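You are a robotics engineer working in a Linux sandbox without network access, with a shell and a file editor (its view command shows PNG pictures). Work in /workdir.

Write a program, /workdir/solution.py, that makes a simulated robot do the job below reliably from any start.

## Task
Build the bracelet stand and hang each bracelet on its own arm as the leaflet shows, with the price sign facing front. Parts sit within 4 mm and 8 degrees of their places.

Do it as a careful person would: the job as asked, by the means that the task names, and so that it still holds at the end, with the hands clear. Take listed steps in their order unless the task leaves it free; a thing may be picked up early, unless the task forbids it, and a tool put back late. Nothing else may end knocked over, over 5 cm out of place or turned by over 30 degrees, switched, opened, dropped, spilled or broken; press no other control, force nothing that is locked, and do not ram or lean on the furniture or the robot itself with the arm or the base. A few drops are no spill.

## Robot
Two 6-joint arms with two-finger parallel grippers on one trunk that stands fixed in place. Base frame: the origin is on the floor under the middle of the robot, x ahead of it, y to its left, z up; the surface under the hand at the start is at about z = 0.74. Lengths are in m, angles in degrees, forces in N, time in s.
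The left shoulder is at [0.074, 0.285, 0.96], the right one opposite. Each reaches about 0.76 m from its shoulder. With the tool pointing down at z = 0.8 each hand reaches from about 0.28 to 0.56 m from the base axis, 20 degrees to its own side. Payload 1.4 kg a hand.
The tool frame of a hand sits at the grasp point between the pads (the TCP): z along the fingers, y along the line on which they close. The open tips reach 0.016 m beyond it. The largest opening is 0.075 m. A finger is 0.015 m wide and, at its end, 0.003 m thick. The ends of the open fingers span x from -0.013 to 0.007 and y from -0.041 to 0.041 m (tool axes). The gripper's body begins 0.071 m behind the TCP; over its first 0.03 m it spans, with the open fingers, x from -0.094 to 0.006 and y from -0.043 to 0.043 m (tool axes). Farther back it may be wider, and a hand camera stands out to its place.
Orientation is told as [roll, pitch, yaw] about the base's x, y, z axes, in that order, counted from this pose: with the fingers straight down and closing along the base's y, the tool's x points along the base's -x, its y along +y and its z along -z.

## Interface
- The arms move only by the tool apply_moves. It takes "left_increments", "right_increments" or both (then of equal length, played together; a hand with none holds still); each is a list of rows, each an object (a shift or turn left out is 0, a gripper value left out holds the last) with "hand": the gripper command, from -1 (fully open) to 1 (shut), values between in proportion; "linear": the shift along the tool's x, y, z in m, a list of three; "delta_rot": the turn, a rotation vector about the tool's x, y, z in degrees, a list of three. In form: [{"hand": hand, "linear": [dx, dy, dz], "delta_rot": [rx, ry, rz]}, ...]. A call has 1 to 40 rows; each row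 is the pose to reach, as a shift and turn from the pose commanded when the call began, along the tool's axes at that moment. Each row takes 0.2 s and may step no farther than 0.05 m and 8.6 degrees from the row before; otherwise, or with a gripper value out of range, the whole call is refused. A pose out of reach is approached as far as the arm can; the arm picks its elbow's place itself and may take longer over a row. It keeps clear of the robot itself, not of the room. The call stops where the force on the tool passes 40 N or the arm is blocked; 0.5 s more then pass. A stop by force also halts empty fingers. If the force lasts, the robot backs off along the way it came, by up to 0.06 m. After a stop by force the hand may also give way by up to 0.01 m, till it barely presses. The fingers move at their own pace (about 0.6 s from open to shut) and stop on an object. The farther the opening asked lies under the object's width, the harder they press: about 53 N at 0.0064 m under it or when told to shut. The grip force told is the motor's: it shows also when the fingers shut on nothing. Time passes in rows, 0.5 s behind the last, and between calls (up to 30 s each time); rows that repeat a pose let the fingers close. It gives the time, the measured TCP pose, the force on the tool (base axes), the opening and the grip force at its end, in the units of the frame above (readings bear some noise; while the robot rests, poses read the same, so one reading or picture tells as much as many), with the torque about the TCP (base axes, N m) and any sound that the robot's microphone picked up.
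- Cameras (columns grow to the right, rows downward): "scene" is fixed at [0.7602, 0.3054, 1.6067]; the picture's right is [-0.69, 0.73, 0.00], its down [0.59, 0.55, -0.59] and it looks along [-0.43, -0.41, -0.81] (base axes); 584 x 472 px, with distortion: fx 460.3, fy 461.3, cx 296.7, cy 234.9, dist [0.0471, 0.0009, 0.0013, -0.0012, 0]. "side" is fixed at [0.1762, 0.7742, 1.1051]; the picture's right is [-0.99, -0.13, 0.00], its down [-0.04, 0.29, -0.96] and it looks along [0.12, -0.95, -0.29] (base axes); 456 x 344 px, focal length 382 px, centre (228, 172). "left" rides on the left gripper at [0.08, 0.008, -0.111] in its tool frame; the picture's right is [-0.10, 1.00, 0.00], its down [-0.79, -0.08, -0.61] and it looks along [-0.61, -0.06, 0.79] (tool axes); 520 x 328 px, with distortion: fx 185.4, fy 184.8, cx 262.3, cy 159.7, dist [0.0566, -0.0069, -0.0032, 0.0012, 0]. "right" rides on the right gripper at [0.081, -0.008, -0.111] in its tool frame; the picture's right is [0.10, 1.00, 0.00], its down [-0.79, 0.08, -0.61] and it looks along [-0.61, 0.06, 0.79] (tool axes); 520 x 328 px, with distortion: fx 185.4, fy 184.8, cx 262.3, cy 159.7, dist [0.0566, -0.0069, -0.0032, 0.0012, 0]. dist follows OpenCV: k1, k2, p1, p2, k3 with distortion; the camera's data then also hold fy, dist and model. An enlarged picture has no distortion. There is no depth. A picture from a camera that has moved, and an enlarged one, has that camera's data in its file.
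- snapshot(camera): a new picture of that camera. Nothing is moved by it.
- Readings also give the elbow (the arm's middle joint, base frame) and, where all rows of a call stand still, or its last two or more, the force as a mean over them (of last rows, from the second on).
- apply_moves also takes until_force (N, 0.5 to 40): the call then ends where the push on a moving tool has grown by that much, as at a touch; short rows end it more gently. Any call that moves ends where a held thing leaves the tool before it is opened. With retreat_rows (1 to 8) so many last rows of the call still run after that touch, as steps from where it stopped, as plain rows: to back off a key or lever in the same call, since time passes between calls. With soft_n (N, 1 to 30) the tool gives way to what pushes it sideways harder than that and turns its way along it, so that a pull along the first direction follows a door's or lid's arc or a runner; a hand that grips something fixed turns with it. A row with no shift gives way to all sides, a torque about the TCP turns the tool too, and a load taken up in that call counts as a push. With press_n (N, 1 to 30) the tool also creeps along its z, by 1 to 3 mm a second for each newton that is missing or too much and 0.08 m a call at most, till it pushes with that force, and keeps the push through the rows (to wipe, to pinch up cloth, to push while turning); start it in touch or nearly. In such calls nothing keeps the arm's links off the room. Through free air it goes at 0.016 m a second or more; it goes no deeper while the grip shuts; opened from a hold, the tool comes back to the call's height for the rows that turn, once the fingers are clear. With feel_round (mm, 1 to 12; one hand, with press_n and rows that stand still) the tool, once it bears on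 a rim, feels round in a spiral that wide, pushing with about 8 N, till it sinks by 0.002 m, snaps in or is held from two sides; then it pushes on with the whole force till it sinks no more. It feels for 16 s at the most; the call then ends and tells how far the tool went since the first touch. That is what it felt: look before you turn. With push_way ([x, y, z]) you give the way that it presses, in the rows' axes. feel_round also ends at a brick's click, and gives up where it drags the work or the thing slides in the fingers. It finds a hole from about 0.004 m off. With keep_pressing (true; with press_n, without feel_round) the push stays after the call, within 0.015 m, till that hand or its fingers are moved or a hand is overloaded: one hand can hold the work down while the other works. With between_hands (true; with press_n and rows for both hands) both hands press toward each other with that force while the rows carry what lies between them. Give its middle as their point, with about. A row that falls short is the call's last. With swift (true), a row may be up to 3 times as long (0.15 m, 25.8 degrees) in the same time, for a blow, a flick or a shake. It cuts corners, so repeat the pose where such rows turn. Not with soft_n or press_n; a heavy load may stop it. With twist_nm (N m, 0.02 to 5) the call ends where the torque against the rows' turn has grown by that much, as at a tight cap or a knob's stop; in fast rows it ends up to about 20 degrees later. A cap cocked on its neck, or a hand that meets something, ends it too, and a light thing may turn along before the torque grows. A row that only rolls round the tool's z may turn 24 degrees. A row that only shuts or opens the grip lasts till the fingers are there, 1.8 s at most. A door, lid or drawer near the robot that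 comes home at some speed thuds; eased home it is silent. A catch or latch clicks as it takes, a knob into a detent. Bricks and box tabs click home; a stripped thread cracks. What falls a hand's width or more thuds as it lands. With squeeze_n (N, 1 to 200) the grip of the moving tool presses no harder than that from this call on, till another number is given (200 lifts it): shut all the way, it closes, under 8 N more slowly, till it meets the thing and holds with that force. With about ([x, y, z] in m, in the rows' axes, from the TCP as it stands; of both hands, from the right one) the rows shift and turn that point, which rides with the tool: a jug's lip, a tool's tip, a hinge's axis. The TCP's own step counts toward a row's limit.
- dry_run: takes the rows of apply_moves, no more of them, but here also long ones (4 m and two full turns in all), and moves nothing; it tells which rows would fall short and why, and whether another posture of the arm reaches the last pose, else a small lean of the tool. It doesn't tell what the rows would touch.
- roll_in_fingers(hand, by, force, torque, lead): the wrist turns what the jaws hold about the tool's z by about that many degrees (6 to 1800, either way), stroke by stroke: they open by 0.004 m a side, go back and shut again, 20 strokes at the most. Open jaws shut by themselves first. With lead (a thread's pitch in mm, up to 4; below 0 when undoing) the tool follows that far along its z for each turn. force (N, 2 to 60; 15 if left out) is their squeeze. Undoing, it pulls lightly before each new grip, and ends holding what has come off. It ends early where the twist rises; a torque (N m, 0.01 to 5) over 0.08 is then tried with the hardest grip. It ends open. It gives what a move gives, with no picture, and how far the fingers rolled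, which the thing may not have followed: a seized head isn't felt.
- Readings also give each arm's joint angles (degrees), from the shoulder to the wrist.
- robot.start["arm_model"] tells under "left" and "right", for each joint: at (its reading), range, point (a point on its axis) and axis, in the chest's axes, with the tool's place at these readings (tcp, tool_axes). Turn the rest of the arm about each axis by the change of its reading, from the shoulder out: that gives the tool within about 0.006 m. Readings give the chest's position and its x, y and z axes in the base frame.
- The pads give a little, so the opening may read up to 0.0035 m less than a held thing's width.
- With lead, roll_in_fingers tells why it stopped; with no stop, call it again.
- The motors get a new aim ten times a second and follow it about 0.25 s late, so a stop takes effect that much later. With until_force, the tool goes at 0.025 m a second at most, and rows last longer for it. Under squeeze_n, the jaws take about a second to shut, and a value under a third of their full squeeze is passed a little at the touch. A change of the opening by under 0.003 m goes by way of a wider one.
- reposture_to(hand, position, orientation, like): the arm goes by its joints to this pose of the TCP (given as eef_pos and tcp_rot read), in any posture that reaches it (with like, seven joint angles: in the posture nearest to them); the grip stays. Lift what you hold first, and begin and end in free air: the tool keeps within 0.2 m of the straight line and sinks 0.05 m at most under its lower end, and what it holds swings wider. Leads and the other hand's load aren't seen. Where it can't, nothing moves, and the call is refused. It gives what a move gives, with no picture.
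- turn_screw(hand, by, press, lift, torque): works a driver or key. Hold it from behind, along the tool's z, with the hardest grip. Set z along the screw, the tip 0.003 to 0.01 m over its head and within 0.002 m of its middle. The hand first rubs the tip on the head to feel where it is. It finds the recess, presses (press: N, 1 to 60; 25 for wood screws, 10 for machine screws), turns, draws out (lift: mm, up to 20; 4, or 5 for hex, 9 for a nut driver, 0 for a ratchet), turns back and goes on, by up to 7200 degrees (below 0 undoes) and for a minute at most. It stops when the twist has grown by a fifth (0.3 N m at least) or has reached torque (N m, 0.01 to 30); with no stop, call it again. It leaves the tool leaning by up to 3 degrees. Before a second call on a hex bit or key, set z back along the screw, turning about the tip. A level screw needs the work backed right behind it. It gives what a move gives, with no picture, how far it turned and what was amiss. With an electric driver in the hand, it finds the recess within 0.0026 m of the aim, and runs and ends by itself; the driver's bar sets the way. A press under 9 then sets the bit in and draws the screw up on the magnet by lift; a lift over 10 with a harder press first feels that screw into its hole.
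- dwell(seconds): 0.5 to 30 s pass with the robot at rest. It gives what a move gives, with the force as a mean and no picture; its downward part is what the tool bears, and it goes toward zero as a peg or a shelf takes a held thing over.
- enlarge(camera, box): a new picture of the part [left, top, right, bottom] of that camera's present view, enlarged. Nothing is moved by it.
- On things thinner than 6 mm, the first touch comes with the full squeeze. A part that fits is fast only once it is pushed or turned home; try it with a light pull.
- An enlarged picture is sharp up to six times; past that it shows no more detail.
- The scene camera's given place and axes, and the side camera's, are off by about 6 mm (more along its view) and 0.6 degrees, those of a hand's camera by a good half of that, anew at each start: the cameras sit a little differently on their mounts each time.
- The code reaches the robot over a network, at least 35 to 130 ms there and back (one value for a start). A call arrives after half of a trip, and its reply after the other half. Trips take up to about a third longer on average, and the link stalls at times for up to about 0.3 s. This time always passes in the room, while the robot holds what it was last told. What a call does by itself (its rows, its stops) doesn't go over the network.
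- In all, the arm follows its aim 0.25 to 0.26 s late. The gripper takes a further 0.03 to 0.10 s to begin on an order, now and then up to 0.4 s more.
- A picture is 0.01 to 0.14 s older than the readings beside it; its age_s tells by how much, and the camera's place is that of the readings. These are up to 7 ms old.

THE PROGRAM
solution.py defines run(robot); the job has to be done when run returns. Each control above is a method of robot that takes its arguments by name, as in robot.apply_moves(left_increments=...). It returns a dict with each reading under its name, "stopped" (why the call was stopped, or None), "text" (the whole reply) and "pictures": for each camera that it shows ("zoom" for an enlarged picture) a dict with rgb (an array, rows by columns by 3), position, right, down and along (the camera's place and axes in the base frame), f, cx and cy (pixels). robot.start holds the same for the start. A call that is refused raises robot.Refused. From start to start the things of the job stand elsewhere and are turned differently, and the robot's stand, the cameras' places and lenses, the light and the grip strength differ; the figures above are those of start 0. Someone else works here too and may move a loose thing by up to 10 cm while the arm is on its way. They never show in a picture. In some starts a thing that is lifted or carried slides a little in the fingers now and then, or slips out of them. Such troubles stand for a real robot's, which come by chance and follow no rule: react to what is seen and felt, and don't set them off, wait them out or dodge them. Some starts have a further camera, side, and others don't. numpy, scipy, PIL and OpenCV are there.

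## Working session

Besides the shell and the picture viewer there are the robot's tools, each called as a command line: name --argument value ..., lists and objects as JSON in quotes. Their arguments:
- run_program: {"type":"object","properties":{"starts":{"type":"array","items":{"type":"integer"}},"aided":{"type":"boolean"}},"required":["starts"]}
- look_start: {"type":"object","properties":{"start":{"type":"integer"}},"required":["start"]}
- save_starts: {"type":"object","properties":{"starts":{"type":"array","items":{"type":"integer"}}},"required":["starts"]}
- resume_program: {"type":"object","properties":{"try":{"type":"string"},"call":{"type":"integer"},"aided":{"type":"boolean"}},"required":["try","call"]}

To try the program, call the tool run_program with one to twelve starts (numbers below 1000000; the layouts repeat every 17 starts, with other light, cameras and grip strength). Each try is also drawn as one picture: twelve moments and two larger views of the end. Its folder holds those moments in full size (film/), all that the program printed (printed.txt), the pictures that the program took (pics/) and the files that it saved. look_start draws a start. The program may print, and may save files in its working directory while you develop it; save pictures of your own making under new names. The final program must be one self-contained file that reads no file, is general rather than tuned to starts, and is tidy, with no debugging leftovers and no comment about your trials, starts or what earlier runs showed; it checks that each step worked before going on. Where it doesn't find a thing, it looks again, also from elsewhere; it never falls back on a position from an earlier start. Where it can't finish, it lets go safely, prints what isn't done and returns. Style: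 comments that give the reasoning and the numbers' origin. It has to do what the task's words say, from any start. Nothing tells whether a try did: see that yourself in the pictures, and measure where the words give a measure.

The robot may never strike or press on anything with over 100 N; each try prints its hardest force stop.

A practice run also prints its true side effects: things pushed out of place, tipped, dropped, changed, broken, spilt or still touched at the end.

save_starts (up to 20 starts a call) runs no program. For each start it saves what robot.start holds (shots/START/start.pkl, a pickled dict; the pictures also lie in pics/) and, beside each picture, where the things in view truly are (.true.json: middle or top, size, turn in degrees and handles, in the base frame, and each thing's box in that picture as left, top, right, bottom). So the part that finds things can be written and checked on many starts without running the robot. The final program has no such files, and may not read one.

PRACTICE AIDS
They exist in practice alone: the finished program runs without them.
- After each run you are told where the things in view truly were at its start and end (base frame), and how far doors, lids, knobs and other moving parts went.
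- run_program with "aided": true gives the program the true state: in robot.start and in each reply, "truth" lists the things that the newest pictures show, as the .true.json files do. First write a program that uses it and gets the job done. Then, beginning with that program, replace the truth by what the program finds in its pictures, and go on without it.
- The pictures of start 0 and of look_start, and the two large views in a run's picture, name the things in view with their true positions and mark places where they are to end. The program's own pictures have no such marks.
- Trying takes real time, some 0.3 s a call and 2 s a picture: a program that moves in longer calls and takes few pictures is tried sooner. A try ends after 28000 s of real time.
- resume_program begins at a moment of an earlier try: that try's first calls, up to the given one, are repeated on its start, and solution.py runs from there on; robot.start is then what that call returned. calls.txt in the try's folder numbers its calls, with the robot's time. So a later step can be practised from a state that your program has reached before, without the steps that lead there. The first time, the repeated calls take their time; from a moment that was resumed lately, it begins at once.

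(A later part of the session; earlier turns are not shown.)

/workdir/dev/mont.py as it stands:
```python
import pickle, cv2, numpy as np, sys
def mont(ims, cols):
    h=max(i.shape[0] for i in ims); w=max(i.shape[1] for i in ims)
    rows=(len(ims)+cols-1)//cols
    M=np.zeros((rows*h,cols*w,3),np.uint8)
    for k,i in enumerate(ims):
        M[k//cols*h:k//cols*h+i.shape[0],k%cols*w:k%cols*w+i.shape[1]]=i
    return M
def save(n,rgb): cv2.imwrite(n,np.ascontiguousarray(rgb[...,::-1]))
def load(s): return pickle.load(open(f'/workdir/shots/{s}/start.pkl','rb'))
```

```bash
cd /workdir; cat src/h_skills.py
```

```text
# ------------------------------------------------------------------------------------- handling a part

def make_sure(hand, body):
    """Sees a body where it is thought to be, with another camera or from elsewhere if need be."""
    world, spots = hand.world, apply(body.pose, [p for _, p in body.shape.spots])
    face_on = body.kind in BRACELETS and body.parent in world.arms
    for name in (hand.name, "scene", hand.other.name):
        if share_seen(world, name, spots, body) > 0.3 and not (face_on and edge_on(world.cameras[name], body)):
            if look(world, name, [body], hull_of(body, 0.025))[body]:
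                return
    if not hand.other.held and go_and_see(hand.other, spots, body, across=body.pose[:3, [0, 2]] * face_on):
        look(world, hand.other.name, [], spots, enlarged=False)
        seen = look(world, hand.other.name, [body], hull_of(body, 0.025))[body]
        hand.other.park()
        if seen:
            return
    raise Missing(body)


def look_round(hand, centre, *bodies):
    """Ties the hand to all that stands about a place, and makes sure of the bodies named."""
    for body, seen in look(hand.world, hand.name, bodies, centre[None], enlarged=False).items():
        if seen is False:
            make_sure(hand, body)


def check_hold(hand):
    """Finds out how the part sits in the fingers, where it may have slid or turned."""
    part = hand.held
    if not hand.grips():
        raise Missing(part, "has slipped out of the fingers")
    # It slides mostly downward, which the hand's own camera may not notice.
    down = np.r_[hand.pose[2, :3] * [0.003, 0, 0.003] @ part.local[:3, :3], 0, 0, 0]
    part.loosen(in_hand(part.local, [0.001, 0.0001, 0.001], [0.2, 1, 0.2]) + np.outer(down, down))
    make_sure(hand, part)


def close_on(hold, part):
    """Brings a hand to a part that stands somewhere or is held by the other hand, and shuts it there.

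    Gives the part's pose in the hand.
    """
    hand, world = hold.hand, part.world

    def aim(back):
        return part.pose @ hold.grasp @ at(z=-back)

    hand.travel(aim(BACK), hold.width + 2 * PLAY, short=0.06)
    look_round(hand, part.pose[:3, 3], part)
    hand.travel(aim(BACK))
    for back in (BACK / 2, 0):
        make_sure(hand, part)
        hand.slide(aim(back))
    # The pads set three of the six freedoms right as they shut.
    local = inv(hold.grasp @ from_twist(to_twist(inv(aim(0)) @ hand.pose) * [1, 0, 1, 0, 1, 0]))
    hand.grip(0)
    hand.width = hold.width
    if not (hand.grips() and hold.width - 0.005 < hand.opening < hold.width + 0.004):
        hand.grip(hold.width + 2 * PLAY)
        hand.withdraw(hand.pose @ at(z=-BACK))
        raise Missing(part, "is not between the fingers")
    return local


def grasp(hold, part):
    local = close_on(hold, part)
    part.put(local, in_hand(local, [0.001, 0.0004, 0.001], [1, 2, 1]), hold.hand)
    part.give = in_hand(local, [0.012, 0.001, 0.012], [1.5, 10, 1.5]) + spread(0, [0, 8 * (part.kind in BRACELETS), 0])
    hold.hand.load(part)


def let_go(hand):
    hand.load(None)
    hand.grip(hand.width + 2 * PLAY)
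    hand.withdraw(hand.pose @ at(z=-BACK))


def back_off(hand):
    """Leaves a tight place the way that is safe there: a part is lifted, other things are let go of."""
    part = hand.held
    if part and not hand.grips():
        part.put(Body.NOWHERE, spread(0, 0))
        hand.load(None)
    elif part and bar_through(part):
        part.attach(bar_through(part))
        hand.load(None)
    if not hand.held and hand.grips() and hand.grip_force > 10:
        hand.grip(hand.opening + 2 * PLAY)
    if hand.room(hand.angles[None], hand.obstacles())[0] < 0.004 and not (hand.held and part.kind in BRACELETS):
        with suppress(Trouble):
            hand.withdraw(at(z=0.03) @ hand.pose if hand.held else hand.pose @ at(z=-0.03))


def comes_along(hand, bearer, seat):
    """Whether the thing that the held part stood in has been lifted with it."""
    world = hand.world
    view, before = picture(world, hand.name), world.snapshot()
    bearer.loosen(spread([0.003, 0.003, 0.015], 2))
    match = Match(view, [bearer], 12)
    risen = (view.pose @ match.moved(0) @ seat - bearer.pose @ seat)[2, 3]
    world.restore(before)
    world.remove(view)
    print("   along %.2f %.1f" % (match.score, risen * 1e3))
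    return match.score > 0.6 and risen > 0.014


def pick(hold, part):
    hand, bearer, seat, way = hold.hand, part.parent, part.local, origin(part).way
    hand.other.park()
    grasp(hold, part)
    start = hand.pose
    hand.slide(*[at(*shift) @ start for shift in way], step=0.003)
    # A tenon can wedge in its hole.
    if bearer is not None and part.kind in POSTS and comes_along(hand, bearer, seat):
        hand.slide(start, step=0.002)
        part.put(seat, spread(0.0005, 1), bearer)
        let_go(hand)
        raise Missing(bearer, "was lifted with the " + part.kind)
    check_hold(hand)


def take_over(hold, part):
    giver = hold.hand.other
    hold.hand.park()
    giver.travel(hold.poses[0] @ inv(part.local))
    check_hold(giver)
    grasp(hold, part)
    let_go(giver)
    check_hold(hold.hand)


def shaken(hand, parent):
    """Any touch may have nudged the stand, bent the arm or turned the part between the pads."""
    hand.held.loosen(in_hand(hand.held.local, [0.0007, 0.0001, 0.0007], [0.1, 0.5, 0.1]))
    parent.root.loosen(resting(parent.root.pose, 0.001, 0.3, 0.01))
    hand.loosen(0.3)


def watch(hand, parent, spot, half, within):
    """Looks at the held part and its parent about a spot, till their gap there is known within so much."""
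    world, part = hand.world, hand.held

    def look_with(name):
        before = part.local
        if share_seen(world, name, cube(spot, half / 2), part, parent) > 0.3:
            look(world, name, [part, parent], cube(spot, half), shifted=name != hand.name)
            # What the hand's own camera told is void if the part turns out to sit otherwise.
            if gap(before, part.local)[0] > 0.003 and name != hand.name:
                look_with(hand.name)

    def doubt():
        A = adjoint(inv(at(*spot[:3, 3])) @ part.pose)[:3]
        values, vectors = np.linalg.eigh(A @ world.doubt(part, parent) @ A.T * np.outer([1, 1, 0.5], [1, 1, 0.5]))
        return np.sqrt(values[-1]), vectors[:, -1:]

    if not hand.grips() or False in look(world, hand.name, [part, parent], cube(spot, half), shifted=False).values():
        check_hold(hand)
        look_round(hand, spot[:3, 3], parent)
        look_with(hand.name)
    for name in (hand.other.name, "scene"):
        if doubt()[0] > within * 0.7:
            look_with(name)
    # Seen by its edge, the sign can seem surer of its place along the slot than it is.
    face_on = part.kind == "sign" and all(abs(ray(camera, part)[1]) < 0.5 for camera in world.cameras.values())
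    for count in range(2):
        across = part.pose[:3, [0, 2]] if face_on and not count else doubt()[1]
        if (doubt()[0] > within or face_on and not count) and go_and_see(hand.other, cube(spot, half / 2), part, parent, across=across):
            look_round(hand.other, spot[:3, 3])
            look_with(hand.other.name)
    print("   doubt %.2f" % (doubt()[0] * 1e3))


def plug(hold, part, joint):
    """Sets the held part into its joint, sees it home and lets go."""
    hand, parent, depth = hold.hand, joint.parent, joint.depth
    part.reframe(inv(hold.poses[-1]) @ joint.pose())
    # A degree's turn moves the ends of the sign by all of its slot's play.
    half, askew = (0.04, 0.4) if part.kind == "sign" else (0.02, 1.0)

    def aim(height, shift=(0, 0), yaw=0):
        return joint.pose(height) @ at(*shift) @ rz(yaw) @ inv(part.local)

    def tip():
        return (part.local @ joint.tip)[:3, 3]

    def offset():
        return apply(inv(joint.pose() @ joint.tip) @ hand.pose, [tip()])[0]

    def poised(shift, askew):
        return hand.poised(aim(depth - joint.lead_in, shift), tip(), HOVER + joint.lead_in, askew)

    def wiggle(target, goal):
        """Circles about a target under a light, growing push, till the part is down to a goal height.

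        The circling keeps the joints from sticking, so that the hole can lead the part. The arm skids off
        what it presses on, so each round is shifted by what the last one missed.
        """
        middle = target
        for count in range(7):
            if offset()[2] > goal:
                height = min(offset()[2], depth) - 0.001
                circle = [aim(height, middle + 0.0014 * rz(a)[:2, 0], 2 * askew * rz(a)[1, 0]) for a in range(45, 720, 60)]
                hand.slide(*circle, aim(height, middle), press=0.6 + 0.3 * count, point=joint.mouth[:3, 3])
                middle = np.clip(middle + 0.7 * (target - offset()[:2]), -0.006, 0.006)
                print("   wiggled", offset() * 1e3)
        return offset()[2] <= goal

    def enter(shift):
        shaken(hand, parent)
        for _ in range(2):
            watch(hand, parent, joint.mouth @ at(z=HOVER / 2), half, 0.0005)
            print("   offset", offset() * 1e3)
            if hand.line_up(lambda: poised(shift, askew), askew) < 0.5:
                break
        hand.lower(tip(), offset()[2] - depth + 0.005)
        print("   lowered", offset() * 1e3)
        return wiggle(shift, depth - 0.0035)

    def sink():
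        for _ in range(2):
            for newtons in (0, 4, 8):
                if offset()[2] > 0.001:
                    hand.slide(aim(-0.002, offset()[:2] / 2), step=0.002, press=newtons, point=joint.mouth[:3, 3])
                    print("   pushed", newtons, offset() * 1e3)
            shaken(hand, parent)
            watch(hand, parent, joint.mouth, half, 0.001)
            print("   offset", offset() * 1e3)
            if offset()[2] < 0.0025:
                return True
            wiggle(offset()[:2] / 2, offset()[2] - 0.002)
        return False

    hand.other.park()
    hand.travel(aim(depth + HOVER + 0.004), short=0.05)
    check_hold(hand)
    look_round(hand, joint.mouth[:3, 3], parent, part)
    # The soft wrist lets a blocked part skid away from it but not toward it, so the aim is a little short.
    strut = apply(inv(joint.mouth), [links(hand.side, hand.reach(aim(depth)))[4][:3, 3]])[0]
    short = joint.lead_in / 3 * np.clip(5 * strut[:2] / max(strut[2], 0.01), -1, 1)
    hand.travel(at(z=0.002) @ forward(hand.side, poised(short, 0)))
    for attempt in range(6):
        # Should the sight be a little off, later tries scatter round the aim.
        if enter(short + RANDOM.normal(0, 0.0002 * attempt, 2)) and sink():
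            break
        hand.slide(aim(depth + 0.003, offset()[:2]), aim(depth + HOVER), step=0.002)
        part.loosen(in_hand(part.local, [0.002, 0.0003, 0.002], [0.3, 2, 0.3]))
        check_hold(hand)
    else:
        raise Missing(part, "does not enter its joint")
    joint.take(part)
    let_go(hand)
    make_sure(hand, part)


def hang(hold, part, peg):
    """Threads the held bracelet onto its bar, unless it is on already, and lets go."""
    hand, bar = hold.hand, peg.parent
    local, way = inv(bar.pose) @ hold.poses[-1], peg.site(part).way

    def aim(shift):
        return at(*shift) @ bar.pose @ local @ inv(part.local)

    def miss():
        """How far the ring is from where it is to be let go, in the bar's axes."""
        return (inv(bar.pose) @ part.pose - local)[:3, 3]

    print("   twist %.0f lean %.0f" % (np.degrees(np.arctan(local[1, 1] / local[0, 1])), np.degrees(np.arcsin(local[2, 1]))))
    if not bar_through(part):
        hand.other.park()
        hand.travel(aim(way[-1]), short=0.05)
        check_hold(hand)
        look_round(hand, bar.pose[:3, 3], bar, part)
        hand.travel(aim(way[-1]))
        look_round(hand, bar.pose[:3, 3], bar, part)
        check_hold(hand)
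        shaken(hand, bar)
        watch(hand, bar, bar.pose @ at(np.sign(local[0, 3]) * 0.09), 0.05, 0.0012)
    hand.slide(*[aim(shift) for shift in way[::-1]])
    shaken(hand, bar)
    watch(hand, bar, part.pose, 0.055, 0.0015)
    print("   threaded", miss() * 1e3)
    if norm(miss() - way[0]) > 0.013:
        hand.withdraw(at(*way[-1] - way[0]) @ hand.pose)
        raise Missing(part, "bracelet has not slipped onto its bar")
    for count in range(5):
        if not count or abs(miss()[0]) > 0.001:
            hand.slide(aim([0, 0, 0]), step=0.002)
            print("   placed", miss() * 1e3)
    part.reframe(min(part.shape.turns, key=lambda T: gap(peg.seat, local @ T)[1]))
    peg.take(part)
    let_go(hand)
    look_round(hand, bar.pose[:3, 3], bar)
    make_sure(hand, part)


def set_down(hand):
    """Puts the held part on a free patch of the table."""
    part, world = hand.held, hand.world
    obstacles, n = hand.obstacles(), 300
    places = at(uniform(0.25, 0.6, n), hand.side * uniform(-0.1, 0.55, n), TABLE + 0.002) @ rz(uniform(-180, 180, n))
    poses = chain(places, part.shape.rests, part.shape.turns[::len(part.shape.turns) // 8 + 1])
    balls = part.shape.balls
    poses = poses[clearance(apply(poses, balls[:, :3]), balls[:, 3], obstacles, 0, 0.05) > 0.04]
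    # It must lie safely, so the lower its middle the better.
    site = Site(poses, [(0, 0, 0.03)], 100 * (apply(poses, [part.shape.middle])[:, 0, 2] - TABLE))
    holds = best_holds(hand, [site], inv(part.local)[None], np.array([hand.width]), np.zeros(1), obstacles, 1.5)
    if not holds:
        raise Trouble(f"no place to set the {part.kind} down")
    pose = holds[0].poses[0]
    hand.travel(at(z=0.03) @ pose @ inv(part.local))
    look_round(hand, pose[:3, 3])
    hand.slide(pose @ inv(part.local))
    part.put(at(z=-0.002) @ pose, resting(pose, 0.005, 6))
    let_go(hand)


def drag(post, shift):
    """Shifts the stand over the table by a post that stands in it."""
    world, base, obstacles = post.world, post.parent, scenery(post)
    grasps, widths, costs = post.shape.grasps(3000)
    # Held low, the post levers least in its hole.
    costs += 30 * (apply(post.pose, grasps[:, :3, 3])[:, 2] - TABLE)
    holds = [h for hand in world.arms for h in best_holds(hand, [Site(post.pose, [shift])], grasps, widths, costs, obstacles)[:1]]
    if not holds:
        raise Trouble("no grasp to shift the stand by")
    hold = min(holds, key=lambda h: h.cost)
    hand, goal = hold.hand, post.pose[:3, 3] + shift
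    hand.other.park()
    local = close_on(hold, post)
    # The arm trails by as much as the stand's friction bends it, so each pull adds some of what the last one lacked.
    lag = np.zeros(3)
    for count in range(5):
        rest = (goal - (hand.pose @ local)[:3, 3]) * [1, 1, 0]
        if norm(rest) > 0.003:
            lag += rest * 0.5 * (count > 0)
            hand.slide(at(*rest + lag) @ hand.pose, step=0.002, press=0)
    moved = at(*((hand.pose @ local)[:3, 3] - post.pose[:3, 3]) * [1, 1, 0]) @ base.pose
    base.put(moved, resting(moved, 0.004, 3))
    let_go(hand)
    look_round(hand, goal, base, post)
```

```bash
cd /workdir; grep -n "" runs/033_start50/log.txt | awk '/sign/{f=1} f' | cut -c1-200 | awk '/deliver.*sign|== sign|sign/{c++} {print}' | sed -n 1,10p; grep -n "deliver\|TRUTH" runs/033_start50/log.txt | cut -c1-200
```

```text
17:   seek sign 0.92 [ 575.9 -361.7  753.7] False
18:   seek short post 0.91 [ 346.2 -205.2  740. ] False
19:   seek cone 0.93 [ 340.3 -438.6  740. ] False
20:checkpoint 36 t 88.7
21:pick c36 t89 cpu9 right cost 0.2 at [69.6  0.  45.4] tall post
22:  p1 c38 right f191 tall post True 0.99/0.95/113 moved 3.9/0.4 +1/1
23:  p2 c40 right f199 tall post True 1.00/1.00/95 moved 2.8/0.4 +1/1
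24:  slide c41 miss [-0.7 -0.8 -1.3] 0.3 deg Fz -0 w 37.8 
25:  p3 c42 right f191 tall post True 1.00/1.00/87 moved 0.6/0.2 +1/1
26:  slide c43 miss [-0.1 -0.4 -0.1] 0.2 deg Fz 0 w 37.8 
478:  TRUTH 455 black stone bracelet [0. 3. 1. 0.]
```

```bash
cd /workdir; grep -n "^pick\|^plug\|^hang\|^checkpoint\|^take_over" runs/033_start50/log.txt | cut -c1-120 | grep -A3 -B1 sign; awk '/^pick.*sign/{f=1} /^pick.*pink/{f=0} f' runs/033_start50/log.txt | cut -c1-200; grep -n "seek sign\| sign " runs/033_start50/log.txt | tail -5; grep -v "^#" dev/harness.py | head -150
```

```text
333:checkpoint 318 t 760.8
334:pick c318 t761 cpu33 right cost 2.3 at [23.8 -0.  46.6] sign
342:plug c329 t786 cpu34 right cost 0.6 at [24.  -0.5 46.7] sign
371:checkpoint 352 t 822.4
372:pick c352 t822 cpu37 right cost 0.6 at [-2.1  0.  42.2] pink
381:hang c363 t848 cpu37 right cost 0.3 at [-2.4  0.4 44.7] pink
pick c318 t761 cpu33 right cost 2.3 at [23.8 -0.  46.6] sign
  p109 c321 right f191 sign True 0.96/0.82/48 moved 1.0/0.9 +2/2
  p110 c323 right f330 sign True 1.00/1.00/95 moved 3.7/1.0 +2/2
  slide c324 miss [-0.5 -0.4 -0.4] 0.2 deg Fz -0 w 17.5 
  p111 c325 right f304 sign True 0.98/0.90/96 moved 1.0/0.1 +2/2
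  slide c326 miss [-1.3 -0.1 -1.1] 0.3 deg Fz -1 w 17.5 
  slide c328 miss [-0.2  0.1  1.1] 0.1 deg Fz -1 w 1.9 kg 0.10
  p112 c329 right f278 sign True 0.93/0.81/100 moved 1.2/0.9 +2/2
plug c329 t786 cpu34 right cost 0.6 at [24.  -0.5 46.7] sign
  >> 330 dry_run ['every row is in reach']
  p113 c332 right f280 sign True 0.97/0.95/100 moved 3.3/0.1 +4/4
  p114 c333 right f191 base True 0.99/0.97/165 moved 0.5/0.1; sign True 0.94/0.89/69 moved 0.6/0.0 +3/3
  p115 c335 right f432 sign True 0.95/0.85/152 moved 3.7/0.4; base True 0.94/0.82/195 moved 1.3/0.2 +3/3
  p116 c336 scene f2509 sign True 0.75/0.34/48 moved 5.2/0.3; base True 0.91/0.83/284 moved 0.8/0.0 +1/3
  p117 c337 right f428 sign True 0.95/0.82/146 moved 0.1/0.1; base True 0.95/0.85/196 moved 0.1/0.1 +3/3
   doubt 0.44
   offset [-8.3  2.5 15.6]
    nudge [ -91. -155.  114.    0.  -86. -102.] [ -94. -151.   92.   10.  -77.  -72.]
    nudge [ 0.  0. 16.  0.  0.  0.] [ 1. 13. 19. 10.  3. -1.]
    nudge [  0.   0. -16.   0.   0.   0.] [  7.  -3. -57.  -4.   3.  10.]
    nudge [ 0.  0. 41.  0.  0.  0.] [  7. -10.  76.  -9.   4.  -6.]
    nudge [  0.   0. -34.   0.   0.   0.] [  1.  -1. -29.   1.  -2.   3.]
  p118 c343 right f447 sign True 0.95/0.83/153 moved 0.2/0.0; base True 0.94/0.83/206 moved 0.6/0.1 +3/3
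  p119 c344 scene f2488 sign False 0.00/0.00/0 moved 0.4/0.0; base True 0.89/0.79/283 moved 0.3/0.0 +1/3
   doubt 0.44
   offset [-3.3  4.6 21.9]
    nudge [10. -0.  0.  0.  0.  0.] [13.  1. -2.  1.  0.  3.]
   lowered [ 2.2 -2.9  1.5]
  slide c347 miss [-0.4  0.2 -1.8] 0.4 deg Fz 1 w 1.9 kg 0.10
   pushed 0 [ 0.9 -1.9 -3.8]
  p120 c348 right f424 sign True 0.98/0.93/89 moved 0.1/0.0; base True 0.99/0.55/218 moved 0.8/0.3 +3/3
  p121 c349 scene f2512 sign None 0.00/0.00/2 moved 0.6/0.1; base True 0.99/0.96/169 moved 0.4/0.2 +3/3
   doubt 0.70
   offset [ 0.7 -2.3 -4.1]
  slide c351 miss [-1.2  0.3 -0.4] 0.1 deg Fz 1 w 17.0 
  p122 c352 right f342 sign True 0.97/0.82/93 moved 3.2/0.4 +3/4
DONE sign 34 [ 0.1 -0.1 -0.5  0.6  0.5 -0.1]
checkpoint 352 t 822.4
364:  p120 c348 right f424 sign True 0.98/0.93/89 moved 0.1/0.0; base True 0.99/0.55/218 moved 0.8/0.3 +3/3
365:  p121 c349 scene f2512 sign None 0.00/0.00/2 moved 0.6/0.1; base True 0.99/0.96/169 moved 0.4/0.2 +3/3
369:  p122 c352 right f342 sign True 0.97/0.82/93 moved 3.2/0.4 +3/4
370:DONE sign 34 [ 0.1 -0.1 -0.5  0.6  0.5 -0.1]
565:truth: BAD sign [ 4.6 -1.1 10. ] 0 pin 2/0 blu 2/1 bla 1/0 gre 3/1 ora 1/1 red 1/1


import os, pickle, time, json, io, zlib
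np.set_printoptions(precision=1, suppress=True, linewidth=200)
DEV = dict(calls=0, pics=0, log=[], t=0, draw=True)
MM = np.array([1e3] * 3 + [57.3] * 3)
def sig(world, a, b): return np.sqrt(abs(np.diag(world.doubt(a, b)))) * MM
def overlay(view, bodies, z=1):
    W = view.world; im = cv2.resize(view.rgb, None, fx=z, fy=z, interpolation=cv2.INTER_CUBIC); C = inv(view.pose)
    for b, col in zip(bodies, [(0, 255, 255), (255, 255, 0)] * 20):
        P, u, n = view.trace(b.shape, C @ b.pose, [(o.shape, C @ o.pose, -2e-4) for o in W.bodies if o is not b], b.kind != 'fingertip')
        for x, y in (u + .5) * z - .5: cv2.circle(im, (int(round(x * 16)), int(round(y * 16))), 10, col, -1, cv2.LINE_AA, 4)
    return im
_fit = fit
def fit(view, bodies, extras=(), shifted=True):
    before = [inv(view.pose) @ b.pose for b in bodies]
    state = io.BytesIO(); Saver(state).dump((view, bodies, extras, shifted))
    v = _fit(view, bodies, extras, shifted); DEV['pics'] += 1
    os.makedirs('dbg', exist_ok=True)
    if False in v.values(): open(f"dbg/{DEV['pics']:03d}.pk", 'wb').write(zlib.compress(state.getvalue(), 1))
    print(f"  p{DEV['pics']} c{DEV['calls']} {view.name} f{view.f:.0f}", '; '.join(f"{b.kind} {v[b]} %.2f/%.2f/%d" % view.matched.get(b, (0, 0, 0)) + " moved %.1f/%.1f" % tuple(np.array(gap(T, inv(view.pose) @ b.pose)) * [1e3, 1]) for b, T in zip(bodies, before)), '+%d/%d' % (sum(b in view.matched for b in extras), len(extras)) if extras else '')
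    os.makedirs('dbg', exist_ok=True); im = overlay(view, [*bodies, *extras]); cv2.putText(im, f"p{DEV['pics']} {view.name}", (4, 14), 0, .5, (255, 255, 255), 1)
    cv2.imwrite(f"dbg/{DEV['pics']:03d}.jpg", im[..., ::-1], [1, 90])
    return v
_call = World.call
def call(self, control, **a):
    r = _call(self, control, **a); DEV['calls'] += 1; DEV['reply'] = r; DEV['t'] = r.get('t', DEV['t'])
    extra = [l for l in r['text'].split('\n') if not l.startswith(('t:', 'left_', 'right_', 'chest', 'left joints', 'right joints'))]
    if extra and control != 'enlarge': print('  >>', DEV['calls'], control, extra)
    return r
World.call = call
def traced(name):
    f = globals()[name]
    def g(*a, **k):
        print(f"{name} c{DEV['calls']} t{DEV['t']:.0f} cpu{time.process_time():.0f}", *[x.kind if isinstance(x, Body) else x.name if isinstance(x, Hand) else '%s cost %.1f at %s' % (x.hand.name, x.cost, inv(x.grasp)[:3, 3] * 1e3) for x in a if isinstance(x, (Body, Hand, Hold))])
        return f(*a, **k)
    globals()[name] = g
for n in 'pick take_over plug hang go_and_see set_down drag'.split(): traced(n)
_slide = Hand.slide
def slide(self, *poses, **k):
    _slide(self, *poses, **k)
    P = self.held.local if self.held else EYE
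    print(f"  slide c{DEV['calls']} miss", ((self.pose @ P)[:3, 3] - (poses[-1] @ P)[:3, 3]) * 1e3, '%.1f deg' % gap(self.pose, poses[-1])[1], 'Fz %.0f' % self.wrench[2], 'w %.1f' % (self.opening * 1e3), 'kg %.2f' % self.friction.trim[12] if self.held else '')
Hand.slide = slide
class Saver(pickle.Pickler):
    def persistent_id(self, o):
        if isinstance(o, Shape): return next(k for k, s in SHAPES.items() if s is o)
        if o is DEV.get('robot') and o is not None: return 'ROBOT'
        if isinstance(o, type) and o.__module__ == Hand.__module__: return 'class:' + o.__name__
class Loader(pickle.Unpickler):
    def persistent_load(self, k): return DEV['robot'] if k == 'ROBOT' else globals()[k[6:]] if k.startswith('class:') else SHAPES[k]
def checkpoint(job, *more):
    with open(f"ck{DEV['calls']}.pkl", 'wb') as f: Saver(f).dump((job, more, DEV['calls'], DEV['pics']))
    print('checkpoint', DEV['calls'], 't', DEV['t'])
def restore(path):
    job, more, DEV['calls'], DEV['pics'] = Loader(open(path, 'rb')).load()
    return (job, *more)
import sys
class Tee:
    """keeps the long log in a file, so that the tool's reply stays short"""
    def __init__(self): self.f = open('log.txt', 'w', buffering=1)
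    def write(self, s): self.f.write(s)
    def flush(self): pass
def say(*a): print(*a); print(*a, file=sys.__stdout__)
_call3 = World.call
def call3(self, control, **a):
    r = _call3(self, control, **a); T = r.get('truth')
    if T:
        T = T['things'] if isinstance(T, dict) else T; last = DEV.setdefault('last', {}); held = [h.held.kind.split()[0] for h in self.arms if h.held]
        for t in T:
            n = t['name']
            if ' bar' in n or 'holder' in n: continue
            now = np.r_[np.array(t['centre']) * 1e3, t['yaw']]; d = now - last.get(n, now); d[3] = (d[3] + 90) % 180 - 90
            if any(k in n for k in held): last.pop(n, None); continue
            if n not in last or norm(d[:3]) > 2.5 or abs(d[3]) > 2.5 and 'cone' not in n:
                if n in last: print('  TRUTH', DEV['calls'], n, d)
                last[n] = now
    return r
World.call = call3
```

```bash
cd /workdir; python dev/dm.py 033_start50 3 112-122; cat dev/dm.py
```

```text
import sys,cv2,glob
from mont import mont,save
d=glob.glob(f'/workdir/runs/{sys.argv[1]}*')[0]; cols=int(sys.argv[2]); ims=[]
for a in sys.argv[3:]:
    r=list(map(int,a.split('-')))
    for i in range(r[0],r[-1]+1):
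        im=cv2.imread(f'{d}/dbg/{i:03d}.jpg')
        if im is not None:
            k=min(1560/cols/im.shape[1],1560/cols*.63/im.shape[0]); ims.append(cv2.resize(im[...,::-1],None,fx=k,fy=k,interpolation=cv2.INTER_AREA))
save('/workdir/v/a.png',mont(ims,cols))
```

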